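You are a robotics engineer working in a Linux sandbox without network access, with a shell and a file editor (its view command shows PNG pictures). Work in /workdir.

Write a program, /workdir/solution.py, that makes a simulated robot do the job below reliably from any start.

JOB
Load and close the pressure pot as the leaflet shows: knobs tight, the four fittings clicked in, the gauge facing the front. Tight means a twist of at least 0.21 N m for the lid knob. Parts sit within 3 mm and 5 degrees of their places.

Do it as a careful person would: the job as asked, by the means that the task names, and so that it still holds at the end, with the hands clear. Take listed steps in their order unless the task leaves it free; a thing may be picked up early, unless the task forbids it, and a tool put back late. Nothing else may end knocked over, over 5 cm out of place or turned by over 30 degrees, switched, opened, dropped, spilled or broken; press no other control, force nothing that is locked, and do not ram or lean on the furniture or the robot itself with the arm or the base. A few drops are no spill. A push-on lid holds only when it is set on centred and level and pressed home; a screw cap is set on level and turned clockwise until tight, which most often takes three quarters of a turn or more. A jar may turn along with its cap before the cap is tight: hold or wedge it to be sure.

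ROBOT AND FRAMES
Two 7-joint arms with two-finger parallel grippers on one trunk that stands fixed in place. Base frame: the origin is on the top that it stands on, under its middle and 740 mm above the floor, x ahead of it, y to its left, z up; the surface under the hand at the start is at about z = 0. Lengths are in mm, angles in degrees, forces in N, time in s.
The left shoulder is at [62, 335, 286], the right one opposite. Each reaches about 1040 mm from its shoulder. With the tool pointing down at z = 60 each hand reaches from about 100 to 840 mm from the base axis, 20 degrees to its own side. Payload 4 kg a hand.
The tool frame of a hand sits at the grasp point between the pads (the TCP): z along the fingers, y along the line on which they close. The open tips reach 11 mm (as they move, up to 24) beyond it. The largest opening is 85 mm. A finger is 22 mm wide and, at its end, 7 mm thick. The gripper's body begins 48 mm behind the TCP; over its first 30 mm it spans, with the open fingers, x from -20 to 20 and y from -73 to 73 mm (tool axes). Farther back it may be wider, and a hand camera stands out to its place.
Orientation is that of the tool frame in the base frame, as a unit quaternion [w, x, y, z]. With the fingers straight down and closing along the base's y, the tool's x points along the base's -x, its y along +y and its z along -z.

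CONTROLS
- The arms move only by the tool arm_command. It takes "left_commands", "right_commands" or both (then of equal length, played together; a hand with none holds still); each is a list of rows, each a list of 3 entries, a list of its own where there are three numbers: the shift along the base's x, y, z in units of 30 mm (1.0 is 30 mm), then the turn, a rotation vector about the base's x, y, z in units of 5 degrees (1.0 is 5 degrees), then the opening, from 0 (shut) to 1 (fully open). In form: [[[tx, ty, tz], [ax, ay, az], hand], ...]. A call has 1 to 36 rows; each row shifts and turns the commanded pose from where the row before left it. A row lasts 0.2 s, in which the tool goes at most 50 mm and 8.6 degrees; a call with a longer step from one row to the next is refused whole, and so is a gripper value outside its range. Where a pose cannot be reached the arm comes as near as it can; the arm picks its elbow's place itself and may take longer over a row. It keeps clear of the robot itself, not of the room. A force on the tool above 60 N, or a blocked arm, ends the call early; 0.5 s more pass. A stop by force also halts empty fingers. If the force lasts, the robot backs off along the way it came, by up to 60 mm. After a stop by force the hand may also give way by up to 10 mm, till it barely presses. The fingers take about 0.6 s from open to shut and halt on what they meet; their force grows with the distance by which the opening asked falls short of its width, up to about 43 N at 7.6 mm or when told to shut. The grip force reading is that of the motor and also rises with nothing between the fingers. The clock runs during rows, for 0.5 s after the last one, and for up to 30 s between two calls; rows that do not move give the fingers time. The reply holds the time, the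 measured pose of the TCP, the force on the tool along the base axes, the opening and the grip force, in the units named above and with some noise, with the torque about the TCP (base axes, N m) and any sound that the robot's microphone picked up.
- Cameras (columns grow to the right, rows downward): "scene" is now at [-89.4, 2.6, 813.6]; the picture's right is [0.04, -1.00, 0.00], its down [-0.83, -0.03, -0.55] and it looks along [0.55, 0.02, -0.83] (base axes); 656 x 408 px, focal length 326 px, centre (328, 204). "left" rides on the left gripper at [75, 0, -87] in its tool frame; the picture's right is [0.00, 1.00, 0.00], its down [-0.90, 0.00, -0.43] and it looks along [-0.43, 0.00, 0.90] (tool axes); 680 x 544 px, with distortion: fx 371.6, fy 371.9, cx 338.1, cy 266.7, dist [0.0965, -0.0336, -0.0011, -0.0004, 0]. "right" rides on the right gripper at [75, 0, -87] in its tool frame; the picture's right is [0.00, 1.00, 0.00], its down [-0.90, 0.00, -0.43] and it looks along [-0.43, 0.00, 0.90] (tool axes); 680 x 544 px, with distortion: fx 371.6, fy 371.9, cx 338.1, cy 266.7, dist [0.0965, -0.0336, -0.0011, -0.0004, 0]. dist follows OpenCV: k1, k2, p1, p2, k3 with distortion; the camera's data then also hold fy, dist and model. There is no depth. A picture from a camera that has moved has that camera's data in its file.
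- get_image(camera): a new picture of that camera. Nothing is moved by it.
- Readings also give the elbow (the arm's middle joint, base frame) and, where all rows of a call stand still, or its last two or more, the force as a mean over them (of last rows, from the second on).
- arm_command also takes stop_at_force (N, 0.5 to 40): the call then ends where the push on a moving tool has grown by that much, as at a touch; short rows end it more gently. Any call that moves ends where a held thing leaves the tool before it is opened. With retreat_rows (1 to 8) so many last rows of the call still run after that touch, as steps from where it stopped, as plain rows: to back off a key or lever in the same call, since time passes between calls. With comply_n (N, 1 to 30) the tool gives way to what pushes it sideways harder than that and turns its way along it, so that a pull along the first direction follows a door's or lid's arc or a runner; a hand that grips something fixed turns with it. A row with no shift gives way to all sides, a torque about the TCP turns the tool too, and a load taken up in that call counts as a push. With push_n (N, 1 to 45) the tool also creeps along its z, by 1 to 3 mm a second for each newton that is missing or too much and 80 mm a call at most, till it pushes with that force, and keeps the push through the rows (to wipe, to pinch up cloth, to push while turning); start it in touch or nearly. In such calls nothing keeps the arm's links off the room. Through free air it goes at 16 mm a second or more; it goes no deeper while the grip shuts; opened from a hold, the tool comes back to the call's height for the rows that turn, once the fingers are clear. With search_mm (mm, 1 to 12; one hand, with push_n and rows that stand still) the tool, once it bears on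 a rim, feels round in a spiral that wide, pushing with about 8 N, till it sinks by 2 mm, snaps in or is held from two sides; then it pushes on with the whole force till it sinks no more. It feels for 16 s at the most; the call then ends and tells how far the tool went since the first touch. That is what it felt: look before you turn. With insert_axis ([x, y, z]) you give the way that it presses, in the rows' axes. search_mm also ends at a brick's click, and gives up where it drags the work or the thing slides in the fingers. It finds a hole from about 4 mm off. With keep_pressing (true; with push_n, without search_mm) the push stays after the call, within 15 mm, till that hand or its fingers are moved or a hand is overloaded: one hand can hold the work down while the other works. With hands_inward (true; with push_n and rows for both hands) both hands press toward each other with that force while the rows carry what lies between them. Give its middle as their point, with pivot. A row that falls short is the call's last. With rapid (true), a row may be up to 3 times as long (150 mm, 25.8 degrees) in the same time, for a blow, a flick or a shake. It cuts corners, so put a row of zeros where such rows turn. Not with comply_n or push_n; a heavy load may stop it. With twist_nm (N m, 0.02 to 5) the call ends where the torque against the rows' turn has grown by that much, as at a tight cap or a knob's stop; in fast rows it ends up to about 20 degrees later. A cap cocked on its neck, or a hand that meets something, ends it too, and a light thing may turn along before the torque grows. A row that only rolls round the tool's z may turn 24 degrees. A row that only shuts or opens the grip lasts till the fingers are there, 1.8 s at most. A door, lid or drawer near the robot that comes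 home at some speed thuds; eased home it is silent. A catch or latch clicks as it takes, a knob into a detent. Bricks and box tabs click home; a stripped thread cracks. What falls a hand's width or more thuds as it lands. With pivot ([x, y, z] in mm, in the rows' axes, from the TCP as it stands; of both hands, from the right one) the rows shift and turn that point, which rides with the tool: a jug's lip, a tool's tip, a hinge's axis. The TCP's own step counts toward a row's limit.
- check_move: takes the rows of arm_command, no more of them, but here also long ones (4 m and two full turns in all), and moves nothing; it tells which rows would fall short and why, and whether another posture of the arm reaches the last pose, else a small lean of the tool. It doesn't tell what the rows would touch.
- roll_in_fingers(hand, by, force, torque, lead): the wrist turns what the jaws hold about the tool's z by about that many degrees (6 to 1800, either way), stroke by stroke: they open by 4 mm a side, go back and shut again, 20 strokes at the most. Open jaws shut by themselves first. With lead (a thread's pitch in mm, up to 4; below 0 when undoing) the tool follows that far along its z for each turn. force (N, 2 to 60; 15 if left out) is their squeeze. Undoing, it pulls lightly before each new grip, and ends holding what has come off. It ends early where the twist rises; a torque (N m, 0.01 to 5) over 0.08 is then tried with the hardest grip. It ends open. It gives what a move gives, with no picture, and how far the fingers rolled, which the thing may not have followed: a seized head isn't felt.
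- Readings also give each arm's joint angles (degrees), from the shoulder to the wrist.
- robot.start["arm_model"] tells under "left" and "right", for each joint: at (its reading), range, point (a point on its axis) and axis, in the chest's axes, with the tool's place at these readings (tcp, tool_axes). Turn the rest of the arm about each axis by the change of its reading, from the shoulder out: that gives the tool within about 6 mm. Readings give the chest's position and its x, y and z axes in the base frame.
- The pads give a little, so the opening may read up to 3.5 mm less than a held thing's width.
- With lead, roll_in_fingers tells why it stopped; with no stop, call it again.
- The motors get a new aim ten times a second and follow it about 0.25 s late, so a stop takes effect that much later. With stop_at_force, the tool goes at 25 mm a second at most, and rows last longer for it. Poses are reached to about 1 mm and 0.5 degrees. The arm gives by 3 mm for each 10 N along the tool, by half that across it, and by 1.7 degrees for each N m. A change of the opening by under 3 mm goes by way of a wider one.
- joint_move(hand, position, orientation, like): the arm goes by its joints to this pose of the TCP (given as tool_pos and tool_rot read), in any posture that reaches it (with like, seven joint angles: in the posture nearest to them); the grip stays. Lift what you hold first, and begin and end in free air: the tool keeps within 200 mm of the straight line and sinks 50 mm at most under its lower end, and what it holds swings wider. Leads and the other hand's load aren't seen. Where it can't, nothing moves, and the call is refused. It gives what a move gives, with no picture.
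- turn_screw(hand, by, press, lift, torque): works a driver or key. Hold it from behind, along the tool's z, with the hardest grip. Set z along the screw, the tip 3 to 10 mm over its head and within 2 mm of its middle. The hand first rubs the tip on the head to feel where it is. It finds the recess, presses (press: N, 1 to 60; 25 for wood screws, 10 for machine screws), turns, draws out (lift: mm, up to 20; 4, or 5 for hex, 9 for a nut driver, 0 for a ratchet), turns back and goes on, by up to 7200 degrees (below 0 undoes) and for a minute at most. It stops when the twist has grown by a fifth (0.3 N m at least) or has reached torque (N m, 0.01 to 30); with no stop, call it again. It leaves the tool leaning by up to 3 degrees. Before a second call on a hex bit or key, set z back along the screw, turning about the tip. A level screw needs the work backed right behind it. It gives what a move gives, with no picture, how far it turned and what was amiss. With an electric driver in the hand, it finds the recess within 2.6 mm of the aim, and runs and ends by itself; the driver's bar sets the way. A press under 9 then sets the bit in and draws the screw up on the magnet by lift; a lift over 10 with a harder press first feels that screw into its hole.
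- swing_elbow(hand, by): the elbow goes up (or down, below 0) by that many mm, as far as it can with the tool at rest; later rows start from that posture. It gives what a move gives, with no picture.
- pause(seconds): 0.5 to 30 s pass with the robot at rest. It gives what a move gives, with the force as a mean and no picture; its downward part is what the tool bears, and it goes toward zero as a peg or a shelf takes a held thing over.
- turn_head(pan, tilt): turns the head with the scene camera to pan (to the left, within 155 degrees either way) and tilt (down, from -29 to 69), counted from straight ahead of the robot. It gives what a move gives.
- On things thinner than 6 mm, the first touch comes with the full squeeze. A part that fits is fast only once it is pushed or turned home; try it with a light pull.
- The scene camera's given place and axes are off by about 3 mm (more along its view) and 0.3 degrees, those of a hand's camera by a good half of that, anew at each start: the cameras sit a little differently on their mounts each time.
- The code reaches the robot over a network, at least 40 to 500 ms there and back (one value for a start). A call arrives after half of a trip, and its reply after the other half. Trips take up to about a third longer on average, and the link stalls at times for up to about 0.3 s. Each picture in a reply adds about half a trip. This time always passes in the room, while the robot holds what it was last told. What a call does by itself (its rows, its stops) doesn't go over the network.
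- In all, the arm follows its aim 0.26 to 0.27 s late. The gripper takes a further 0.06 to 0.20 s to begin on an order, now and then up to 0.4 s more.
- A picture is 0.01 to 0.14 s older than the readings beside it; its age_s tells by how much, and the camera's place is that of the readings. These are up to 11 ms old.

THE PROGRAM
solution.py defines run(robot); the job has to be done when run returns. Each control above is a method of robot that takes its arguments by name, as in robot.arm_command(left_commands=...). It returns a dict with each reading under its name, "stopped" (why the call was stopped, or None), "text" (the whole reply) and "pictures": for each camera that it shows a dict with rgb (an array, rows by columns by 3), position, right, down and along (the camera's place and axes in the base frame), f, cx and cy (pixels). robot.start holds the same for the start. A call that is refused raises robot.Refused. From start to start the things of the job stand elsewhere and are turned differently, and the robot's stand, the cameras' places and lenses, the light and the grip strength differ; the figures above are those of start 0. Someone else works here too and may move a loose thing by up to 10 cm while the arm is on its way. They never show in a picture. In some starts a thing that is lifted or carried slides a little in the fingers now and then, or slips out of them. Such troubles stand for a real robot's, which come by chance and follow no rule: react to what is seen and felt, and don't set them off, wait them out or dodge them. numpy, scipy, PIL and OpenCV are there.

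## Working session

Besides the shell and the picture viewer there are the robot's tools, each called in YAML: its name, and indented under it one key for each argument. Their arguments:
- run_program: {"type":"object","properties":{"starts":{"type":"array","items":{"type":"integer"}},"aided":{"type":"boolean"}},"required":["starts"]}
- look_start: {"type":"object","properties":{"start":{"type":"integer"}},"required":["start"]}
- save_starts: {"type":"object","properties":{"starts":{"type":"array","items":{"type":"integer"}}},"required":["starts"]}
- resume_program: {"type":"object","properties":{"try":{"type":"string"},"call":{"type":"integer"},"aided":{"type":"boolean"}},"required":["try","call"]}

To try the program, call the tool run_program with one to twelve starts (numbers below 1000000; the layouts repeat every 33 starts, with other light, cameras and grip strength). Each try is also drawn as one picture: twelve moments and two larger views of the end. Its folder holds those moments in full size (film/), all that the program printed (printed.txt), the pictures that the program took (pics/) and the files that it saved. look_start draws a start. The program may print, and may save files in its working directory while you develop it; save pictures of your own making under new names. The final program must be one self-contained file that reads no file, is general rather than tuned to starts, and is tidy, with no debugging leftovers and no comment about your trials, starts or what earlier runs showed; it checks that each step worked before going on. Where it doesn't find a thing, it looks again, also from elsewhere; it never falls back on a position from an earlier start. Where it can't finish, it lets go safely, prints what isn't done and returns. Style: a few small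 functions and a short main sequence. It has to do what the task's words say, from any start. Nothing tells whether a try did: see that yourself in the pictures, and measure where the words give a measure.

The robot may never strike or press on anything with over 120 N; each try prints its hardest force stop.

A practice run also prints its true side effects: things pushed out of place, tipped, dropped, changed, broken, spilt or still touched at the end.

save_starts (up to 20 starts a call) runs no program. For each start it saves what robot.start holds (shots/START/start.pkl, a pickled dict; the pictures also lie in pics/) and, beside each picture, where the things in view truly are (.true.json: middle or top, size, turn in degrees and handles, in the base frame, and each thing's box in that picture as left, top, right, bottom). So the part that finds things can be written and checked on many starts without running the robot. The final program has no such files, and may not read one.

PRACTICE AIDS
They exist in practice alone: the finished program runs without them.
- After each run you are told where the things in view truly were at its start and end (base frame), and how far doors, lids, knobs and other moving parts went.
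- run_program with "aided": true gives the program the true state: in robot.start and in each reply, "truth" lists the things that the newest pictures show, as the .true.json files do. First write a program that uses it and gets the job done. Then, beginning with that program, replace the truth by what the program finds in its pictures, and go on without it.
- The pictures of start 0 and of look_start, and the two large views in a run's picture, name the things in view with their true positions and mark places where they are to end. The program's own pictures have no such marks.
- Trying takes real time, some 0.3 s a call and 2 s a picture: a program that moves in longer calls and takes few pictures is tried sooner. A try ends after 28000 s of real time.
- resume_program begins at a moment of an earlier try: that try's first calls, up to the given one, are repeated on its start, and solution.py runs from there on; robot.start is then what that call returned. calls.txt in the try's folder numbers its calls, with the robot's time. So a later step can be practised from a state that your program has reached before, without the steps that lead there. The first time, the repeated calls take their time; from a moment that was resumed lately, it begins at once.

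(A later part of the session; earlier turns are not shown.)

```bash
cd /workdir; cut -c1-230 runs/017_start0/trace.txt
```

```text
[0 t0] overview
[51 t138] stock pot [420.1 -30.    0. ] 0.1 [array([-0.6,  0.3, -0.3, -0. ,  0. ,  0.1]), array([ 0.2,  1.7, -3.5, -0.2,  0.2, -0.1])] n 15 wood 510
[51 t138] ===== bottle
[55 t182] located bottle@[627 275  57] t0/0 err[-0.1 -0.6 -0.5] [0.75 2.0] left wood 0
[55 t182] plan left c0.4 w32 lean 0/-0 
[67 t216] in_hand w 30.6 fit [ 1.2  0.1 -2.3  0.1  0.2 -0. ] nominal bottle@[627 276  57] t0/0 err[-0.4 -0.4 -0.5] | fit 0/0 err[-1.3 -1.   1.8]
[73 t229] in_hand w 30.6 fit [ 0.   0.1  0.1 -0.   0.  -0. ] nominal bottle@[418 -30 239] t0/0 err[-0.6 -0.5 -0.4] | fit 0/0 err[-1.5 -1.1  1.9]
[78 t245] seated [-0.5 -0.5  0. ]
[86 t265] inspect True True [ 1.5  0.1  1.  -0.6 -1.1 -0.4] bottle@[421 -29  66] t1/0 err[ 1.6 -0.3  0.5]
[86 t265] ===== strainer
[90 t276] located strainer@[353 336  50] t0/0 err[ 0.  -0.2  0.4] [0.81 2.0] left wood 25
[90 t276] plan left c1.7 w33 lean 15/-15 
[103 t303] in_hand w 32.9 fit [-0.6  0.7  0.1 -0.3 -0.5  0.1] nominal strainer@[353 336  52] t0/0 err[ 0.3 -0.3  1.5] | fit 0/0 err[-0.1 -0.7  1.5]
[109 t319] in_hand w 32.9 fit [ 2.6 -0.1 -1.6  0.1  1.3 -0. ] nominal strainer@[422 -29 222] t0/0 err[0.1 0.2 1.2] | fit 1/0 err[-1.5  0.6  2. ]
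[115 t330]    {'stop_at_force': 6} [417.3 -30.  231.3] f [0.2 0.4 0.7] ['stopped in row 4 (left hand): touch']
[116 t348]    {'push_n': 18} [417.1 -30.3 230.8] f [-1.2  0.2  7.4] ['the left tool went since the first touch: [0.3, -0.3, -0.4]']
[118 t350] in_hand w 32.4 fit [-7.9 -0.   2.3  0.  -4.8 -0. ] nominal strainer@[423 -29 215] t0/4 err[-4.5 -0.1  1.3] | fit 5/4 err[0.  0.4 1.2]
[122 t362]    {'stop_at_force': 6} [417.9 -29.6 148.8] f [0.5 0.4 1.3] ['stopped in row 25 (left hand): touch']
[122 t362] seated [ 0.4 -0.5  1. ]
[130 t384] inspect True True [-1.  -0.4  0.5 -0.9  0.8 -1.4] strainer@[421 -30  86] t1/0 err[-0.6  0.4  0.3]
[130 t384] ===== seal
[141 t423] located seal@[281 193  15] t0/0 err[-0.3 -0.  -0.5] [0.60 2.0] right wood 224
[141 t423] plan right c1.3 w10.5 lean 0/-0 
[153 t450] in_hand w 10.3 fit [ 0.9 -0.5 -0.1 -0.1 -0.3 -0.1] nominal seal@[281 193  16] t0/0 err[-0.2 -0.6 -0.3] | fit 0/0 err[-0.5  0.3 -0.1]
[159 t464] in_hand w 10.3 fit [-0.   0.  -1.3 -1.   0.  -0.1] nominal seal@[420 -30 187] t0/0 err[ 0.1 -0.6  0.1] | fit 1/0 err[-0.8 -0.1  1.4]
[165 t475]    {'stop_at_force': 6} [370.1 -59.7 156.3] f [-0.6  0.   0.2] ['stopped in row 4 (right hand): touch']
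[165 t475] seated [-0.9 -0.5  3.1]
[171 t490] inspect True True [ 0.1  0.4 -0.4  0.2 -0.6  1.5] seal@[420 -30 131] t1/0 err[ 0.1  0.4 -0.9]
[171 t490] ===== lid
[183 t532] located lid@[ 294 -286   31] t0/0 err[ 0.1  0.9 -0. ] y-0 [0.75 2.0] left wood 95
[183 t532] plan left c0.2 w26 lean 0/-0 
[196 t568] in_hand w 25.8 fit [-1.   0.3  0.6 -0.7 -0.4  0.2] nominal lid@[ 294 -287   31] t0/0 err[-0.3  0.2  0.1] y-0 | fit 1/0 err[ 0.5  0.2 -0.3] y-0
[202 t582] in_hand w 25.8 fit [ 0.   0.1 -0.1  0.1  0.1  0. ] nominal lid@[407 -29 231] t0/1 err[-0.5 -0.6 -0.2] y-0 | fit 1/1 err[-0.7  0.3 -0.6] y-0
[208 t594]    {'stop_at_force': 6} [420.1 -30.5 182. ] f [ 0.  -0.4 -2.7] ['stopped in row 11 (left hand): touch']
[208 t594] seated [ 0.1  0.2 -0.2]
[214 t607] inspect True True [ 0.3 -0.1 -0.3  0.4 -0.1 -0.1] lid@[407 -30 154] t0/0 err[-0.6 -0.2 -0.3] y0
[214 t607] ===== knob
[220 t624] located knob@[ 333 -107   12] t0/0 err[ 0.1  0.1 -0.5] y0 [0.72 1.8] left wood 360
[220 t624] plan left c2.1 w31.5 lean 15/-15 
[231 t647] in_hand w 31.5 fit [-3.5  0.1  3.8  0.1  1.4 -0. ] nominal knob@[ 334 -107   12] t0/0 err[ 0.5  0.4 -0.5] y-0 | fit 1/0 err[ 4.2  3.2 -3.2] y-0
[237 t660] in_hand w 31.5 fit [-1.1  0.1  0.8 -0.  -2.1 -0. ] nominal knob@[341 -29 223] t0/0 err[ 0.7  0.  -0.3] y-0 | fit 1/0 err[ 6.1  0.2 -3.5] y-0
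[243 t671]    {'stop_at_force': 6} [337.2 -30.3 193.2] f [0.6 0.  0.8] ['stopped in row 5 (left hand): touch']
[244 t674]    {'push_n': 18} [338.2 -30.  180.4] f [ 0.7 -0.1  0.3] ['the left tool went since the first touch: [0.2, 0.2, -11.9]', 'stopped in row 4 (left hand): it sank and bears again, or is held from two sides']
[244 t674] seated [ 0.9  0.1 -0.4]
[250 t690] inspect True True [-0.2  0.2  1.5 -0.2  2.   0.2] knob@[342 -30 161] t2/0 err[0.3 0.1 1.7] y0
[250 t690] ===== knob
[261 t727] located knob@[255  85  12] t0/0 err[ 0.4  0.1 -0.5] y0 [0.67 2.0] right wood 404
[261 t727] plan right c0.9 w31.5 lean 0/-0 
[272 t753] in_hand w 31.4 fit [-3.4 -0.4  1.5 -0.  -3.7 -0. ] nominal knob@[255  85  11] t0/1 err[-0.1 -0.2 -0.5] y0 | fit 4/1 err[ 0.1 -2.8 -2. ] y0
[278 t765] in_hand w 31.4 fit [-0.7 -0.   0.7  0.  -0.5 -0.1] nominal knob@[447  44 223] t0/1 err[-0.4 -0.2 -0.6] y0 | fit 5/1 err[-2.4 -2.8 -2.9] y0
[284 t776]    {'stop_at_force': 6} [446.5  42.9 177.8] f [-0.4  0.5  0.5] ['stopped in row 7 (right hand): touch']
[284 t776] seated [-0.3 -0.3 -0.2]
[290 t789] inspect True True [ 0.4 -0.2  1.  -0.6 -1.8  0.3] knob@[447  43 160] t2/0 err[-0.3  0.3  1.2] y0
[290 t789] ===== knob
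[298 t808] located knob@[297 -28  12] t0/0 err[-0.3  0.  -0.5] y0 [0.70 2.0] right wood 0
[298 t808] plan right c3.1 w31.5 lean 30/-30 
[313 t841] FAILED in pick : the fingers did not close on the knob
[321 t862] located knob@[291  55  13] t50/0 err[-0.1  0.6  1. ] y25 [0.61 1.9] right wood 2
[321 t862] plan left c3.6 w31.5 lean 35/15 
[340 t912] FAILED in pick : the fingers did not close on the knob
[352 t940] located knob@[290  54  12] t0/0 err[ 0.3  0.  -0.5] y-0 [0.68 3.0] left wood 348
[352 t940] plan right c1.8 w31.5 lean 0/-0 
[369 t988] in_hand w 31.8 fit [ 2.9 -0.2 -4.7  0.  -1.6  0. ] nominal knob@[290  54  12] t0/0 err[ 0.  -0.2 -0. ] y-0 | fit 2/0 err[-3.1  0.9  4.7] y-0
[375 t1007] in_hand w 31.8 fit [-5.8 -0.2  6.  -0.  -0.3  0. ] nominal knob@[ 446 -103  222] t0/0 err[-0.4 -0.4  0.1] y-0 | fit 2/0 err[-1.2  1.9 -1.3] y-0
[381 t1019]    {'stop_at_force': 6} [ 449.9 -107.8  192.1] f [-0.3 -1.3  1.1] ['stopped in row 5 (right hand): touch']
[382 t1026]    {'push_n': 18} [ 446.7 -103.4  178.9] f [-1.3  0.3  0.6] ['the right tool went since the first touch: [-3.1, 4.4, -13.3]', 'stopped in row 4 (right hand): it sank and bears again, or is held from two sides']
[382 t1026] seated [-2.9  4.8 -5.2]
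[388 t1041] inspect False True [-1.4  0.4  0.7  1.   4.6 -0.2] knob@[ 446 -103  160] t5/0 err[-0.6 -0.   0.9] y-0
[392 t1055] located knob@[ 447 -103  160] t2/0 err[-0.2 -0.4  1.1] y0 [0.59 2.0] right wood 128
[392 t1055] plan right c0.9 w31.5 lean 2/-0 
[401 t1080] in_hand w 31.8 fit [-2.2 -0.2  2.3 -0.1  0.5  0.1] nominal knob@[ 447 -104  160] t3/0 err[-0.3 -0.7  1.2] y1 | fit 2/0 err[ 0.8 -2.9 -1. ] y1
[407 t1098] in_hand w 32.0 fit [-0.1 -0.2 -0.  -0.  -0.6  0.1] nominal knob@[ 447 -104  223] t0/2 err[-0.4  0.2  0.3] y1 | fit 0/2 err[-1.2  2.4 -2. ] y1
[411 t1106]    {'stop_at_force': 6} [ 446.6 -103.   178.6] f [-0.2  0.   0.4] ['stopped in row 7 (right hand): touch']
[411 t1106] seated [-0.3  0.3  0.6]
[417 t1122] inspect True True [-1.2  0.4  0.7  0.2  4.2  0. ] knob@[ 447 -103  160] t4/0 err[-0.5  0.1  0.9] y0
[417 t1122] ===== tighten
[445 t1203] run down right w 31.5 f [0.3, 0.2, -0.8] twist -0.01
[477 t1297] run down right w 31.6 f [-1.4, -1.0, 0.5] twist -0.01
[513 t1408] run down left w 31.4 f [4.5, -1.2, -0.4] twist 0.04
[525 t1439]   grip twist 0.02 w 31.6 j7 -111.2 f [-2.8, 0.4, -0.3]
[527 t1450]    {'twist_nm': 0.2} [341.7 -29.8 177. ] f [-2.3 -0.4  0.4] ['stopped in row 34 (left hand): twist']
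[529 t1454]    {'twist_nm': 0.2} [341.9 -29.8 176.8] f [-2.2  0.9  2.5] ['stopped in row 5 (left hand): twist']
[531 t1458] nip False twist 0.41 w 31.6 j7 -23.8 z 176.9
[543 t1483]   grip twist 0.0 w 31.5 j7 -97.3 f [-0.4, 0.0, 0.7]
[545 t1493]    {'twist_nm': 0.2} [446.6  43.2 176.6] f [-1.3  1.4  2.1] ['stopped in row 27 (left hand): twist']
[547 t1497]    {'twist_nm': 0.2} [446.7  43.2 176.5] f [-1.2  0.9  1.9] ['stopped in row 4 (left hand): twist']
[550 t1503] nip False twist 0.4 w 31.5 j7 -28.9 z 176.4
[560 t1525]   grip twist 0.03 w 31.8 j7 -107.6 f [-1.2, 0.0, 0.2]
[562 t1535]    {'twist_nm': 0.2} [ 446.3 -103.3  176.5] f [-2.1  2.2  2.4] ['stopped in row 28 (left hand): twist']
[564 t1538]    {'twist_nm': 0.2} [ 446.3 -103.3  176.4] f [-0.8  0.2  0.7] ['stopped in row 2 (left hand): twist']
[568 t1545]    {'twist_nm': 0.2} [ 446.3 -103.2  176.3] f [ 1.9 -1.  -0.3] ['stopped in row 2 (left hand): twist']
[570 t1548]    {'twist_nm': 0.2} [ 446.3 -103.2  176.3] f [ 0.3 -1.4  0.2] ['stopped in row 2 (left hand): twist']
[572 t1552]    {'twist_nm': 0.2} [ 446.3 -103.2  176.2] f [0.2 1.6 1.7] ['stopped in row 2 (left hand): twist']
[573 t1553] nip False twist 0.5 w 31.8 j7 -34.0 z 176.1
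[585 t1580]   grip twist -0.2 w 32.0 j7 -130.9 f [-0.5, 0.8, -0.2]
[586 t1581] nip True twist 0.62 w 32.0 j7 -129.9 z 176.8
[599 t1618]   grip twist -0.11 w 31.8 j7 -117.6 f [-0.2, -1.3, 1.4]
[604 t1628] nip True twist 0.42 w 32.0 j7 -109.0 z 175.8
[614 t1648]   grip twist 0.13 w 31.6 j7 -125.7 f [-1.6, -1.8, 2.4]
[616 t1652] nip True twist 0.5 w 31.6 j7 -122.8 z 176.4
[622 t1662] inspect True True [-0.3 -0.1  0.4  0.  -0.1  0.2] lid@[407 -30 154] t0/0 err[-1.  -0.3  0. ] y0
[622 t1662] ===== tube
[636 t1698] FAILED in locate : the tube is not to be seen
[636 t1698] overview
[666 t1798] located tube@[455 200  90] t0/0 err[-0.6 -0.4 -0. ] [0.53 2.0] right wood 0
[666 t1798] plan right c1.0 w16 lean 15/15 
[679 t1828] in_hand w 15.3 fit [ 1.1 -0.1  3.6 -0.1  1.2 -0. ] nominal tube@[455 199  90] t0/0 err[-0.8 -0.7  0.2] | fit 1/0 err[-1.  -0.3 -3. ]
[685 t1844] in_hand w 15.3 fit [-12.5   0.2  -1.1  -0.1  -4.2  -0. ] nominal tube@[420 -31 302] t0/0 err[-0.7 -0.1  0.5] | fit 3/0 err[-6.7  1.7 -5. ]
[688 t1851]    {'stop_at_force': 6} [416.5 -29.1 336.5] f [ 1.3 -0.2  0.5] ['stopped in row 5 (right hand): touch']
[689 t1868]    {'push_n': 18} [415.8 -28.7 334.7] f [ 0.3 -0.6  8. ] ['the right tool went since the first touch: [-0.6, 0.2, -1.8]']
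[691 t1871] in_hand w 15.3 fit [-0.1  0.  -2.4 -0.  -0.3 -0. ] nominal tube@[420 -30 297] t0/4 err[-5.7  1.8 -4.2] | fit 1/4 err[-5.8  2.1 -5.2]
[696 t1880]    {'stop_at_force': 6} [416.3 -30.2 334.8] f [-0.3 -0.7  1.4] ['stopped in row 4 (right hand): touch']
[697 t1898]    {'push_n': 18} [415.8 -31.  333.3] f [0.6 0.  6.1] ['the right tool went since the first touch: [-0.4, -0.8, -1.4]']
[699 t1900] in_hand w 15.3 fit [-1.8  0.1 -2.6 -0.1 -1.  -0. ] nominal tube@[420 -33 297] t0/4 err[-5.4  2.  -3.6] | fit 0/4 err[-6.2  2.5 -5. ]
[705 t1913]    {'stop_at_force': 6} [415.6 -30.  302.7] f [ 1.4 -0.6  0.7] ['stopped in row 12 (right hand): touch']
[706 t1930]    {'push_n': 18} [412.  -27.7 301. ] f [-1.2 -1.1  9.5] ['the right tool went since the first touch: [-3.5, 2.0, -1.6]']
[707 t1934] FAILED in seat : the tube does not go into its place
[707 t1934] put back
[713 t1955]    arm_command [455.  196.8 174. ] f [ 0.9 -0.2 -1.1] ['heard: thud']
[719 t1977] FAILED in locate : the tube is not to be seen
[719 t1977] overview
[754 t2088] located tube@[486 306   6] t86/87 err[ 0.6 -1.1 -1.3] [0.53 3.0] left wood 110
[754 t2088] plan left c5.8 w16 lean 41/45 
[766 t2111] in_hand w 15.6 fit [-2.4  0.5 -0.5 -0.1 -1.  -0.1] nominal tube@[485 306   6] t86/87 err[-0.2 -1.3 -1.2] | fit 87/87 err[-0.5 -2.7 -0.7]
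[769 t2119] REFUSED joint_move it found no way there; nothing moved [ 17.  18.   0.  68. -45.  91.  85.]
[775 t2132] in_hand w 15.6 fit [-2.1 -0.2  6.8  0.1  0.5  0.1] nominal tube@[419 -32 301] t0/2 err[-0.3 -1.  -1.3] | fit 1/2 err[-1.2 -2.9 -9. ]
[781 t2143]    {'stop_at_force': 6} [425.5 -12.4 331.9] f [ 0.2 -0.5  0.9] ['stopped in row 6 (left hand): touch']
[782 t2160]    {'push_n': 18} [424.8 -13.1 329.6] f [-0.5  0.8  4.4] ['the left tool went since the first touch: [-0.7, -0.8, -1.9]']
[783 t2178]    {'push_n': 18} [424.8 -13.9 328.9] f [-0.4  1.4  7.8] ['the left tool went since the first touch: [-0.1, -0.9, -1.1]']
[785 t2180] in_hand w 15.5 fit [ 6.9 -0.1 -7.9  0.   0.5  0. ] nominal tube@[420 -32 298] t0/3 err[ -1.1  -4.6 -10.4] | fit 0/3 err[-0.8 -2.6 -1.2]
[791 t2191]    {'stop_at_force': 6} [424.2 -13.9 328.8] f [ 0.2 -0.4  0.9] ['stopped in row 4 (left hand): touch']
[792 t2209]    {'push_n': 18} [423.7 -15.4 328.4] f [-0.2 -0.4  7.7] ['the left tool went since the first touch: [-0.6, -1.3, -0.5]']
[794 t2211] in_hand w 15.5 fit [ 1.3  0.1 -0.6 -0.   0.2 -0. ] nominal tube@[418 -31 297] t0/3 err[-0.3 -2.8 -0.3] | fit 1/3 err[-0.6 -2.3 -0.2]
[797 t2218]    {'stop_at_force': 6} [424.  -14.2 328.6] f [-0.2  0.   1.1] ['stopped in row 4 (left hand): touch']
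[798 t2235]    {'push_n': 18} [424.  -14.5 327.9] f [0.9 0.8 8. ] ['the left tool went since the first touch: [-0.2, -0.1, -0.6]']
[799 t2238] FAILED in seat : the tube does not go into its place
[799 t2238] put back
[800 t2240] REFUSED joint_move it found no way there; nothing moved [-24.  40.   0.  52. -30. 117. -50.]
[806 t2257]    {'stop_at_force': 5} [513.4 376.9  28.8] f [ 1.1 -1.6  0.1] ['stopped in row 17 (left hand): touch']
[821 t2298] located tube@[483 307   5] t86/87 err[-0.4 -0.2 -1.8] [0.35 3.0] left wood 15
[821 t2298] plan left c5.8 w16 lean 41/45 
[834 t2325] in_hand w 15.8 fit [11.2 -0.   1.1  0.1  3.8  0.1] nominal tube@[482 306   5] t85/87 err[-0.6 -0.6 -2. ] | fit 81/87 err[ 2.4  6.  -4.9]
[837 t2332] REFUSED joint_move it found no way there; nothing moved [ 17.  18.   0.  68. -45.  91.  85.]
[843 t2345] in_hand w 15.8 fit [-4.4 -0.1  0.4  0.  -1.5  0. ] nominal tube@[420 -31 304] t0/3 err[-0.5 -1.5 -1.2] | fit 2/3 err[-1.3 -4.   2.4]
[849 t2362]    {'push_n': 18} [425.  -12.  203.7] f [-0.1  0.3  0.7] ['the left tool went since the first touch: [0.0, 0.1, -1.0]', 'heard: snap', 'stopped in row 4 (left hand): it sank and bears again, or is held from two sides']
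[849 t2362] seated [ 0.3 -1.5 -3.9]
[857 t2377] inspect True True [ 0.6 -0.3 -0.1 -0.3 -0.1 -3.3] tube@[421 -30 123] t0/0 err[ 0.5 -0.1 -0.1]
[857 t2377] ===== regulator
[865 t2405] located regulator@[ 565 -288   26] t0/0 err[-0.  -0.3 -0. ] [0.81 2.0] right wood 0
[865 t2405] plan right c1.1 w25.6 lean 0/-0 
[878 t2431] in_hand w 25.4 fit [ 0.6 -0.3  0.1 -0.2  1.2 -0. ] nominal regulator@[ 565 -288   26] t0/0 err[ 0.4  0.4 -0.3] | fit 1/0 err[ 0.8  0.4 -0.4]
[884 t2443] in_hand w 25.4 fit [-0.1  0.   0.1 -0.2  0.  -0. ] nominal regulator@[397   3 234] t0/0 err[-0.2  0.3 -0.1] | fit 1/0 err[ 0.1  0.6 -0.3]
[890 t2455]    {'stop_at_force': 6} [397.    3.  196.4] f [-0.2  0.3 -0.7] ['heard: snap', 'stopped in row 8 (right hand): touch']
[890 t2455] seated [-0.   0.5 -0.3]
[896 t2471] inspect True True [ 0.6 -0.  -0.5 -0.6 -0.1 -0.3] regulator@[397   3 170] t1/0 err[ 0.4 -0.2 -0.5]
[896 t2471] ===== valve
[904 t2495] located valve@[536  44  24] t0/0 err[-0.  -0.2 -0. ] [0.70 2.0] right wood 0
[904 t2495] plan right c1.8 w20 lean 15/-15 
[917 t2523] in_hand w 19.3 fit [-0.9 -0.2 -1.2 -0.3  0.5  0.1] nominal valve@[536  43  23] t0/0 err[ 0.2  0.3 -0.7] | fit 0/0 err[-0.6  0.6  0.7]
[923 t2539] in_hand w 19.3 fit [ 0.1 -0.  -0.5 -0.1 -0.7  0. ] nominal valve@[396 -64 232] t0/1 err[ 0.3  0.3 -1. ] | fit 0/1 err[0.7 0.5 0.8]
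[929 t2551]    {'stop_at_force': 6} [396.2 -67.  189.2] f [-1.3 -1.3 -1.2] ['heard: snap', 'stopped in row 7 (right hand): touch']
[929 t2551] seated [-0.  -0.4 -0.8]
[935 t2567] inspect False True [ 0.1 -3.3  0.5 -4.3  0.6  3. ] valve@[397 -64 169] t4/0 err[ 0.5 -1.5  0.5]
[939 t2582] located valve@[397 -63 169] t1/0 err[ 0.2 -0.3  0.2] [0.39 2.0] right wood 0
[939 t2582] plan right c2.0 w20 lean 1/-0 
[948 t2605] in_hand w 20.0 fit [ 3.4 -0.4 -2.3  0.1  2.5 -0. ] nominal valve@[397 -63 169] t1/0 err[ 0.3 -0.2 -0.1] | fit 3/0 err[1.  2.  2.2]
[949 t2607]    arm_command [395.7 -63.1 208.6] f [ 0.5  0.3 -0.7] ['heard: pop']
[954 t2615] in_hand w 20.0 fit [-4.1  0.   1.3 -0.1 -4.   0. ] nominal valve@[395 -63 232] t0/1 err[-0.1 -0.3 -0.5] | fit 1/1 err[-0.5 -0.2  0.5]
[960 t2626]    {'stop_at_force': 6} [398.  -62.4 199.8] f [0.  0.3 0.4] ['stopped in row 5 (right hand): touch']
[961 t2631]    {'push_n': 18} [396.7 -64.5 188. ] f [-0.6  0.6  0.2] ['the right tool went since the first touch: [-1.3, -2.1, -11.6]', 'heard: snap', 'stopped in row 4 (right hand): it sank and bears again, or is held from two si
[961 t2631] seated [-1.3 -2.6 -1.3]
[967 t2644] inspect False True [ 1.   2.5  0.3  3.6 -1.8 -0. ] valve@[397 -62 169] t4/0 err[0.4 1.  0.3]
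[971 t2659] located valve@[397 -63 169] t0/0 err[ 0.1 -0.1  0.3] [0.55 2.0] right wood 0
[971 t2659] plan right c1.9 w20 lean 0/-0 
[979 t2676] in_hand w 19.6 fit [ 1.5 -0.3 -1.4 -0.1  1.1 -0. ] nominal valve@[397 -63 170] t1/0 err[0.4 0.4 0.7] | fit 2/0 err[0.7 1.4 2.1]
[980 t2679]    arm_command [397.6 -63.1 208.2] f [-0.9  0.6  0. ] ['heard: pop']
[985 t2686] in_hand w 19.6 fit [-3.  -0.   1.   0.  -2.8  0. ] nominal valve@[399 -62 231] t0/1 err[0.5 0.7 0.2] | fit 2/1 err[-0.2  0.3  0.6]
[991 t2698]    {'stop_at_force': 6} [397.1 -63.3 188.7] f [-0.5  0.7 -1.1] ['heard: snap', 'stopped in row 7 (right hand): touch']
[991 t2698] seated [-0.7 -1.4 -0.3]
[997 t2710] inspect False True [ 1.3  2.4  0.6  3.4 -2.2  2.4] valve@[398 -62 170] t4/0 err[0.6 1.  0.6]
[1001 t2725] located valve@[397 -63 169] t2/0 err[-0.4  0.3  0.4] [0.53 2.0] right wood 0
[1001 t2725] plan right c2.0 w20 lean 2/-0 
[1012 t2747] in_hand w 19.7 fit [ 1.6 -0.8 -1.7 -0.   1.5 -0. ] nominal valve@[398 -63 169] t2/0 err[0.9 0.4 0.5] | fit 3/0 err[0.8 1.6 2.2]
[1013 t2750]    arm_command [396.  -63.2 208.1] f [ 0.2  0.2 -0.1] ['heard: pop']
[1018 t2757] in_hand w 19.7 fit [-3.3  0.3  1.2 -0.3 -3.3 -0. ] nominal valve@[396 -64 230] t0/1 err[0.2 0.8 0.1] | fit 2/1 err[-0.8  0.2  0.6]
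[1024 t2769]    {'stop_at_force': 6} [397.3 -63.4 188.7] f [ 1.8  1.7 -3.1] ['heard: snap', 'stopped in row 7 (right hand): touch']
[1024 t2769] seated [-0.2 -1.6 -0.5]
[1030 t2781] inspect False True [ 2.1  1.9  0.5  2.7 -2.9 -0.7] valve@[398 -62 169] t4/0 err[1.1 0.8 0.4]
[1034 t2797] located valve@[397 -63 169] t1/0 err[-0.3  0.2  0.2] [0.54 2.0] right wood 0
[1034 t2797] plan right c2.0 w20 lean 1/-0 
[1045 t2820] in_hand w 19.6 fit [ 2.  -0.6 -2.7 -0.2  1.7  0. ] nominal valve@[398 -63 168] t2/0 err[ 0.7  0.5 -0.5] | fit 3/0 err[0.9 1.8 2.3]
[1046 t2823]    arm_command [396.3 -62.7 208.9] f [ 0.2 -0.3  0.1] ['heard: pop']
[1051 t2830] in_hand w 19.6 fit [-3.6  0.3  1.  -0.3 -3.6  0. ] nominal valve@[397 -63 232] t0/1 err[ 0.3  0.5 -1.2] | fit 2/1 err[-0.5  0.   0.5]
[1056 t2840]    {'stop_at_force': 6} [397.6 -63.1 196.8] f [-1.2 -1.3 -0.5] ['stopped in row 5 (right hand): touch']
[1057 t2843]    {'push_n': 18} [397.1 -63.7 187.5] f [-0.7  0.2  1. ] ['the right tool went since the first touch: [-0.8, -0.9, -9.8]', 'heard: snap', 'stopped in row 4 (right hand): it sank and bears again, or is held from two si
[1057 t2843] seated [-0.3 -1.5 -1.6]
[1063 t2855] inspect False True [ 1.6  2.1  0.3  2.9 -2.8  3.8] valve@[398 -62 169] t4/0 err[0.7 0.9 0.2]
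[1067 t2871] located valve@[397 -63 169] t1/0 err[0.  0.3 0.2] [0.55 2.0] right wood 0
[1067 t2871] plan right c2.0 w20 lean 1/-0 
[1076 t2890] in_hand w 19.5 fit [ 1.2 -0.2 -1.7 -0.6  0.6  0. ] nominal valve@[398 -62 170] t3/0 err[0.9 0.8 0.5] | fit 4/0 err[0.9 1.8 2.3]
[1077 t2893]    arm_command [396.4 -62.6 208.2] f [-0.2 -0.5 -1. ] ['heard: pop']
[1082 t2900] in_hand w 19.0 fit [-4.   0.2  0.9 -0.2 -4.3 -0. ] nominal valve@[398 -62 232] t0/3 err[0.6 0.9 0.9] | fit 4/3 err[-0.4 -0.   1.7]
[1087 t2910]    {'stop_at_force': 6} [397.1 -63.2 188.6] f [ 1.   1.3 -2.3] ['heard: snap', 'stopped in row 7 (right hand): touch']
[1087 t2910] seated [-0.7 -1.  -0.4]
[1093 t2922] inspect False True [ 1.5  2.3  0.5  3.2 -2.1  2.6] valve@[398 -62 169] t4/0 err[0.8 0.9 0.4]
[1097 t2938] located valve@[397 -63 170] t0/0 err[-0.4 -0.   0.8] [0.51 2.0] right wood 0
[1097 t2938] plan right c1.9 w20 lean 0/-0 
[1108 t2959] in_hand w 19.6 fit [ 3.2 -0.3 -1.8 -0.1  2.9  0. ] nominal valve@[397 -63 170] t1/0 err[0.4 0.  0.8] | fit 3/0 err[0.9 2.  2.6]
[1109 t2962]    arm_command [396.7 -62.9 208.7] f [ 1.   0.5 -0.7] ['heard: pop']
[1114 t2969] in_hand w 19.6 fit [-4.2  0.   1.3 -0.1 -4.1  0. ] nominal valve@[397 -62 234] t0/1 err[-0.1 -0.1  0.6] | fit 1/1 err[-0.7 -0.3  1.1]
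[1120 t2980]    {'stop_at_force': 6} [398.3 -62.2 200.1] f [-1.   0.3  0.4] ['stopped in row 4 (right hand): touch']
[1121 t2986]    {'push_n': 18} [396.7 -64.1 188.4] f [ 0.6 -0.8  0.3] ['the right tool went since the first touch: [-1.7, -1.9, -11.6]', 'heard: snap', 'stopped in row 4 (right hand): it sank and bears again, or is held from two s
[1121 t2986] seated [-0.8 -2.1 -0.9]
[1127 t2998] inspect False True [ 1.6  2.   0.2  3.  -2.6  2.4] valve@[398 -62 169] t4/0 err[0.7 0.7 0.2]
[1131 t3014] located valve@[397 -63 169] t0/0 err[-0.   0.2  0. ] [0.56 2.0] right wood 0
[1131 t3014] plan right c2.0 w20 lean 0/-0 
[1142 t3037] in_hand w 19.7 fit [ 3.5 -0.3 -2.8  0.   2.4  0. ] nominal valve@[397 -63 168] t1/0 err[ 0.2 -0.4 -0.5] | fit 4/0 err[1.1 1.9 2.4]
[1143 t3039]    arm_command [396.1 -62.  207.8] f [-0.7 -0.3 -0.8] ['heard: pop']
[1148 t3047] in_hand w 19.7 fit [-4.3 -0.1  1.3  0.  -4.2 -0. ] nominal valve@[397 -64 231] t0/1 err[-0.4 -0.1 -0.5] | fit 2/1 err[-0.7  0.   1. ]
[1153 t3056]    {'stop_at_force': 6} [398.2 -62.  199.2] f [-0.6  0.6  0.3] ['stopped in row 5 (right hand): touch']
[1154 t3062]    {'push_n': 18} [396.3 -64.3 187.6] f [ 0.4 -0.3  1.3] ['the right tool went since the first touch: [-1.8, -2.6, -11.6]', 'heard: snap', 'stopped in row 4 (right hand): it sank and bears again, or is held from two s
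[1154 t3062] seated [-1.5 -2.5 -1.7]
[1160 t3074] inspect False True [ 1.9  2.   0.8  3.  -2.7  0.5] valve@[398 -62 170] t4/0 err[0.9 0.7 0.8]
[1164 t3090] located valve@[397 -63 169] t1/0 err[-0.  -0.3 -0.3] [0.52 2.0] right wood 0
[1164 t3090] plan right c2.0 w20 lean 1/-0 
[1175 t3113] in_hand w 19.2 fit [ 3.1 -0.4 -1.8 -0.1  2.5  0. ] nominal valve@[397 -63 170] t1/0 err[0.4 0.3 0.6] | fit 3/0 err[1.2 2.2 2.4]
[1176 t3116]    arm_command [395.9 -64.6 207.4] f [ 0.3 -0.2 -0.3] ['heard: pop']
[1181 t3123] in_hand w 19.2 fit [-4.4  0.1  1.5 -0.2 -4.2 -0. ] nominal valve@[398 -64 233] t0/1 err[0.3 0.3 1. ] | fit 2/1 err[-0.3  0.   1.3]
[1187 t3134]    {'stop_at_force': 6} [398.1 -61.9 200.1] f [0.4 0.1 0.5] ['stopped in row 4 (right hand): touch']
[1188 t3140]    {'push_n': 18} [396.7 -64.3 188.6] f [ 0.5 -0.4  1.2] ['the right tool went since the first touch: [-1.5, -2.2, -11.7]', 'heard: snap', 'stopped in row 4 (right hand): it sank and bears again, or is held from two s
[1188 t3140] seated [-1.1 -2.7 -0.8]
[1194 t3152] inspect False True [ 1.4  2.3  0.7  3.2 -2.3  3.2] valve@[398 -62 170] t4/0 err[0.6 0.9 0.6]
[1198 t3168] located valve@[397 -63 170] t1/0 err[-0.4 -0.1  0.6] [0.53 2.0] right wood 0
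[1198 t3168] plan right c1.9 w20 lean 1/-0 
[1209 t3191] in_hand w 19.3 fit [ 0.1 -0.3 -0.6 -0.2  0.4 -0. ] nominal valve@[398 -63 170] t1/0 err[0.6 0.5 1. ] | fit 1/0 err[0.3 0.6 1.6]
[1210 t3194]    arm_command [396.8 -62.7 208.1] f [ 0.9 -0.3 -0.3] ['heard: pop']
[1215 t3201] in_hand w 19.3 fit [-1.7  0.   0.5 -0.  -1.8 -0. ] nominal valve@[396 -63 233] t0/1 err[0.1 1.3 1.1] | fit 1/1 err[-0.7  0.6  1.2]
[1221 t3212]    {'stop_at_force': 6} [397.1 -62.8 196.5] f [-0.3 -0.8  1.1] ['stopped in row 5 (right hand): touch']
[1222 t3215]    {'push_n': 18} [397.3 -62.9 189.2] f [-0.3  0.4  0.7] ['the right tool went since the first touch: [0.2, -0.2, -0.8]', 'heard: snap', 'stopped in row 4 (right hand): it sank and bears again, or is held from two sid
[1222 t3215] seated [-0.1 -0.6  0.7]
[1228 t3227] inspect False True [ 1.1  2.3  0.4  3.3 -2.1  1.1] valve@[397 -62 169] t4/0 err[0.4 0.9 0.4]
[1228 t3227] FAILED in install : the valve could not be put in
[1230 t3241] end; cpu 231 real 3058
```

```bash
cd /workdir; for s in 1 2 3; do echo "#### $s"; grep -v "^\[.*\]    {'twist" runs/017_start$s/trace.txt | grep -E "in_hand|FAILED|left the|slip|thud|put back|=====" | sed -e 's/ | fit.*//' -e 's/fit \[[^]]*\] //' | cut -c1-150 | head -64; done
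```

```text
#### 1
[54 t138] ===== bottle
[69 t209] in_hand w 32.2 nominal bottle@[569 334  56] t0/0 err[ 0.  -0.7 -0.7]
[70 t211]    arm_command [568.4 334.1 185.4] f [1.  0.4 1.5] ['stopped in row 8 (left hand): the held thing left the tool']
[71 t213] FAILED in pick : the bottle slipped out of the fingers
[89 t261] in_hand w 31.7 nominal bottle@[570 334  57] t0/0 err[-0.1  0.1 -0.5]
[95 t274] in_hand w 31.7 nominal bottle@[418  70 240] t0/0 err[ 0.4  0.4 -0.1]
[107 t306] ===== strainer
[124 t342] in_hand w 33.6 nominal strainer@[477 203  48] t0/0 err[-0.2 -0.5  0. ]
[130 t354] in_hand w 33.6 nominal strainer@[424  69 218] t0/0 err[ 0.  -0.7  0.4]
[141 t381] ===== seal
[160 t427] in_hand w 9.6 nominal seal@[340 248  15] t0/0 err[-0.2  1.1 -0.7]
[166 t449] in_hand w 8.9 nominal seal@[420  70 185] t0/3 err[ 0.5 -0.   5.4]
[178 t474] ===== lid
[197 t528] in_hand w 24.7 nominal lid@[ 296 -197   29] t9/8 err[-0.4  0.3 -0.7] y0
[203 t548] in_hand w 24.0 nominal lid@[408  71 232] t0/1 err[ 0.8 -0.9 -0.1] y7
[216 t596] ===== knob
[240 t662] in_hand w 31.5 nominal knob@[268 130  11] t0/0 err[-0.3  0.2 -0.8] y0
[246 t673] in_hand w 31.5 nominal knob@[343  71 225] t0/0 err[ 0.2 -0.5 -2.4] y0
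[258 t700] ===== knob
[279 t745] in_hand w 31.3 nominal knob@[237  40  12] t0/0 err[ 0.2 -0.1 -0. ] y0
[285 t756] in_hand w 31.3 nominal knob@[444 144 224] t0/0 err[-0.  -0.3  0.4] y0
[297 t784] ===== knob
[327 t867] in_hand w 31.4 nominal knob@[333 123  12] t1/0 err[-0.  -0.3 -0.4] y-0
[336 t888] in_hand w 31.4 nominal knob@[446  -5 223] t0/1 err[ 0.4  0.1 -0. ] y-0
[348 t912] ===== tighten
[562 t1418] ===== tube
[598 t1536] in_hand w 16.2 nominal tube@[430 407  90] t0/0 err[ 1.3 -0.3 -0. ]
[604 t1552] in_hand w 15.8 nominal tube@[418  69 301] t0/0 err[-0.5  0.4  1.9]
[631 t1620] in_hand w 15.9 nominal tube@[419  69 123] t0/0 err[-0.5 -0.6  0.4]
[637 t1632] in_hand w 15.9 nominal tube@[421  71 302] t0/2 err[1.  0.5 0.2]
[662 t1696] in_hand w 16.2 nominal tube@[421  70 124] t1/0 err[0.8 0.1 0.8]
[668 t1708] in_hand w 16.2 nominal tube@[421  71 300] t0/1 err[ 1.2 -0.1  0.9]
[680 t1740] ===== regulator
[699 t1796] in_hand w 25.9 nominal regulator@[ 542 -246   26] t0/0 err[ 0.1  0.  -0.3]
[705 t1810] in_hand w 25.5 nominal regulator@[395 101 234] t0/0 err[ 0.2 -0.6  1. ]
[717 t1833] ===== valve
[736 t1889] in_hand w 20.2 nominal valve@[335  45  24] t0/0 err[ 0.   0.  -0.4]
[742 t1900] in_hand w 20.2 nominal valve@[397  38 231] t0/0 err[ 0.2  0.4 -0.1]
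[766 t1955] in_hand w 20.0 nominal valve@[396  36 169] t4/0 err[-1.3 -1.5  0.1]
[772 t1964] in_hand w 20.0 nominal valve@[397  36 234] t0/4 err[-0.7 -1.6  0.2]
[796 t2019] in_hand w 19.7 nominal valve@[395  36 169] t4/0 err[-1.5 -1.   0.4]
[798 t2024]    arm_command [395.6  37.1 262.5] f [-0.8  0.3 -0.9] ['heard: thud', 'stopped in row 7 (left hand): the held thing left the tool']
[799 t2026] FAILED in pick : the valve slipped out of the fingers
[803 t2039] FAILED in locate : the valve is not to be seen
[870 t2213] in_hand w 19.9 nominal valve@[294 -29  10] t90/90 err[-0.4 -0.  -0.2]
[873 t2222] FAILED in seat : the left arm was held up
[873 t2222] put back
[921 t2345] FAILED in install : the valve could not be put in
#### 2
[54 t127] ===== bottle
[71 t196] in_hand w 30.9 nominal bottle@[512 172  56] t0/0 err[-1.  -1.8 -0.9]
[77 t207] in_hand w 30.9 nominal bottle@[422  69 240] t0/0 err[-1.3 -0.7 -0.1]
[90 t238] ===== strainer
[105 t279] in_hand w 33.5 nominal strainer@[598 420  48] t0/0 err[ 0.   0.6 -0.5]
[111 t299] in_hand w 33.5 nominal strainer@[420  70 222] t0/0 err[ 0.2 -0.5  0.2]
[138 t355] in_hand w 33.5 nominal strainer@[422  68  86] t4/0 err[ 2.8 -1.9  0.1]
[144 t365] in_hand w 33.5 nominal strainer@[418  72 218] t0/4 err[ 2.9 -1.1  0.4]
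[170 t426] in_hand w 34.1 nominal strainer@[423  68  87] t6/0 err[ 2.1 -2.   1. ]
[176 t440] in_hand w 34.1 nominal strainer@[421  68 220] t0/7 err[-1.8 -2.3  0.8]
[189 t481] ===== seal
[212 t543] in_hand w 10.3 nominal seal@[256 269  15] t0/0 err[ 0.3  0.4 -1.5]
[218 t559] in_hand w 10.3 nominal seal@[423  68 185] t0/0 err[-0.5 -0.6 -1.2]
[228 t581] ===== lid
[250 t637] in_hand w 24.9 nominal lid@[ 196 -135   26] t6/6 err[ 0.3  0.3 -1.2] y-0
[256 t656] in_hand w 24.1 nominal lid@[407  71 231] t0/0 err[-0.3 -2.  -0.1] y7
[263 t698] in_hand w 24.1 nominal lid@[405  67 230] t0/0 err[-0.  -1.4 -4.2] y6
[273 t746]    arm_command [421.3  84.5 238.5] f [ 0.4 -0.2  0.2] ['stopped in row 7 (left hand): the held thing left the tool']
[274 t747] FAILED in seat : the lid slipped out of the fingers
[280 t765] FAILED in locate : the lid is not to be seen
[320 t871] in_hand w 25.8 nominal lid@[402  77 169] t12/11 err[ 1.1 -0.  -0.5] y0
[326 t880] in_hand w 25.8 nominal lid@[406  68 230] t0/1 err[ 0.3 -0.   0. ] y-0
[339 t915] ===== knob
[360 t953] in_hand w 31.8 nominal knob@[235  77  12] t0/0 err[ 0.5  0.1 -0.1] y-0
[366 t968] in_hand w 31.8 nominal knob@[342  70 222] t0/0 err[0.1 0.3 0.1] y-1
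[378 t992] ===== knob
[399 t1038] in_hand w 31.8 nominal knob@[222  -4  12] t0/1 err[-0.5  0.6 -0.1] y1
[405 t1060] in_hand w 31.8 nominal knob@[445 142 223] t0/0 err[-0.   0.  -0.5] y0
[412 t1071]    arm_command [433.5 143.1 187. ] f [0.2 0.2 0.5] ['heard: thud']
[434 t1124] FAILED in pick : the right arm was held up
[461 t1186] in_hand w 31.5 nominal knob@[231 122  11] t0/0 err[ 0.7  0.7 -0.5] y0
[467 t1202] in_hand w 31.5 nominal knob@[448 141 226] t0/0 err[-1.3  0.1  0.2] y1
[480 t1234] ===== knob
[603 t1488] FAILED in install : the knob could not be put in
#### 3
[49 t115] ===== bottle
[64 t180] in_hand w 30.7 nominal bottle@[476  87  56] t0/0 err[ 0.3 -0.3 -0.6]
[70 t190] in_hand w 30.6 nominal bottle@[418 -30 240] t0/1 err[ 0.7 -0.  -0.2]
[84 t222] ===== strainer
[101 t254] in_hand w 32.9 nominal strainer@[339  46  48] t0/1 err[ 0.9  0.5 -0.2]
[107 t264] in_hand w 32.9 nominal strainer@[420 -29 219] t0/1 err[0.3 0.5 0.4]
[134 t319] in_hand w 33.9 nominal strainer@[424 -34  87] t8/0 err[ 4.3 -3.1  1.4]
[140 t329] in_hand w 33.9 nominal strainer@[421 -29 222] t0/8 err[ 2.2 -4.9  1.6]
[167 t389] in_hand w 32.3 nominal strainer@[419 -31  86] t3/0 err[ 1.1 -2.5 -0. ]
[173 t401] in_hand w 32.3 nominal strainer@[421 -30 222] t0/3 err[ 1.5 -0.1  1.1]
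[182 t428] in_hand w 32.3 nominal strainer@[420 -29 216] t0/7 err[ 0.4 -6.3  0.7]
[207 t483] in_hand w 33.6 nominal strainer@[423 -32  86] t5/0 err[ 2.5 -2.9  0.5]
[213 t495] in_hand w 33.6 nominal strainer@[420 -28 221] t0/6 err[-2.8 -2.4  0.5]
[239 t555] in_hand w 32.7 nominal strainer@[421 -31  86] t4/0 err[ 2.9 -2.  -0.2]
[245 t568] in_hand w 32.7 nominal strainer@[422 -29 219] t0/4 err[ 1.6  2.  -0.4]
[258 t605] ===== seal
[279 t642] in_hand w 9.5 nominal seal@[294 191  15] t0/0 err[ 0.3  0.9 -0.5]
[285 t653] in_hand w 9.5 nominal seal@[421 -30 186] t0/0 err[ 0.7 -0.1  0.2]
[290 t660]    arm_command [421.1 -88.1 165.3] f [-0.4 -0.3  0.5] ['stopped in row 3 (left hand): the held thing left the tool']
[291 t662] FAILED in seat : the seal slipped out of the fingers
[299 t680] FAILED in locate : the seal is not to be seen
[335 t784] FAILED in pick : the right arm was held up
[352 t829] FAILED in pick : the fingers did not close on the seal
[367 t867] FAILED in pick : the fingers did not close on the seal
[382 t905] in_hand w 9.6 nominal seal@[420 -31 134] t0/0 err[ 0.2 -0.1  2.1]
[388 t915] in_hand w 9.6 nominal seal@[420 -29 187] t0/1 err[-0.3  1.2  3.1]
[390 t918]    {'stop_at_force': 6} [477.8 -30.3 168.2] f [-0.6 -1.4 -0.2] ['stopped in row 5 (right hand): the held thing left the tool']
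[391 t919] FAILED in seat : the seal slipped out of the fingers
[405 t953] in_hand w 9.5 nominal seal@[420 -29 134] t0/0 err[0.9 0.9 2.5]
[411 t967] in_hand w 9.5 nominal seal@[420 -29 186] t0/1 err[-0.1 -1.1  2.7]
[423 t990] ===== lid
[445 t1039] in_hand w 26.0 nominal lid@[ 235 -340   28] t6/6 err[-0.2 -1.1  0.4] y-1
[454 t1056] in_hand w 26.0 nominal lid@[407 -30 230] t0/0 err[0.1 1.1 3.7] y-0
[466 t1083] ===== knob
[487 t1122] in_hand w 31.5 nominal knob@[ 270 -140   12] t0/0 err[ 0.3  0.1 -0.3] y-0
[493 t1132] in_hand w 31.5 nominal knob@[343 -31 223] t0/12 err[ 1.7 -0.2 13. ] y1
[503 t1168] in_hand w 31.5 nominal knob@[340 -30 223] t2/0 err[-3.3 -0.3  9.5] y1
[514 t1194] ===== knob
[535 t1231] in_hand w 31.9 nominal knob@[279  75  11] t0/1 err[ 0.7  0.9 -1. ] y0
[541 t1240] in_hand w 31.9 nominal knob@[446  41 223] t0/0 err[ 0.4  0.8 -1.3] y-0
[574 t1303] FAILED in pick : the fingers did not close on the knob
[588 t1338] in_hand w 31.4 nominal knob@[447  43 160] t3/0 err[-0.4  0.3  0.9] y-1
[594 t1345] in_hand w 31.4 nominal knob@[447  43 223] t0/3 err[ 0.3 -0.6  1. ] y-0
[620 t1393] in_hand w 31.4 nominal knob@[447  44 161] t4/0 err[-0.   0.5  1.5] y1
[626 t1400] in_hand w 31.4 nominal knob@[448  45 223] t0/4 err[-0.3 -0.1  1.1] y0
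```

```bash
cd /workdir; ls runs/017_start1 runs/017_start1/pics | head -30; cat runs/017_start1/printed.txt | head -40; sed -n 1,20p runs/017_start1/calls.txt | cut -c1-200
```

```text
runs/017_start1:
calls.txt
film
film.png
log.pkl
pics
printed.txt
solution.py
trace.txt

runs/017_start1/pics:
000_left.json
000_left.png
000_right.json
000_right.png
000_scene.json
000_scene.png
007_left.json
007_left.png
010_left.json
010_left.png
012_left.json
012_left.png
015_left.json
015_left.png
017_left.json
017_left.png
021_right.json
021_right.png
024_right.json
the bottle slipped out of the fingers; trying again
the tube does not sit right; trying again
the tube does not sit right; trying again
the valve does not sit right; trying again
the valve does not sit right; trying again
the valve slipped out of the fingers; trying again
the valve is not to be seen; trying again
there is no safe grip on the valve; trying again
there is no safe grip on the valve; trying again
the left arm was held up; trying again
there is no safe grip on the valve; trying again
there is no safe grip on the valve; trying again
there is no safe grip on the valve; trying again
Stopped: the valve could not be put in. Not done: valve, gauge
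1 2.8 s joint_move
2 5.3 s joint_move
3 12.2 s joint_move
4 15.1 s joint_move
5 15.4 s get_image
6 18.9 s joint_move
7 19.1 s get_image
8 23.7 s joint_move
9 24.0 s get_image
10 30.0 s joint_move
11 30.3 s get_image
12 34.5 s joint_move
13 34.8 s get_image
14 44.5 s joint_move
15 47.0 s joint_move
16 47.3 s get_image
17 50.8 s joint_move
18 51.1 s get_image
19 55.6 s joint_move
20 55.9 s get_image
```

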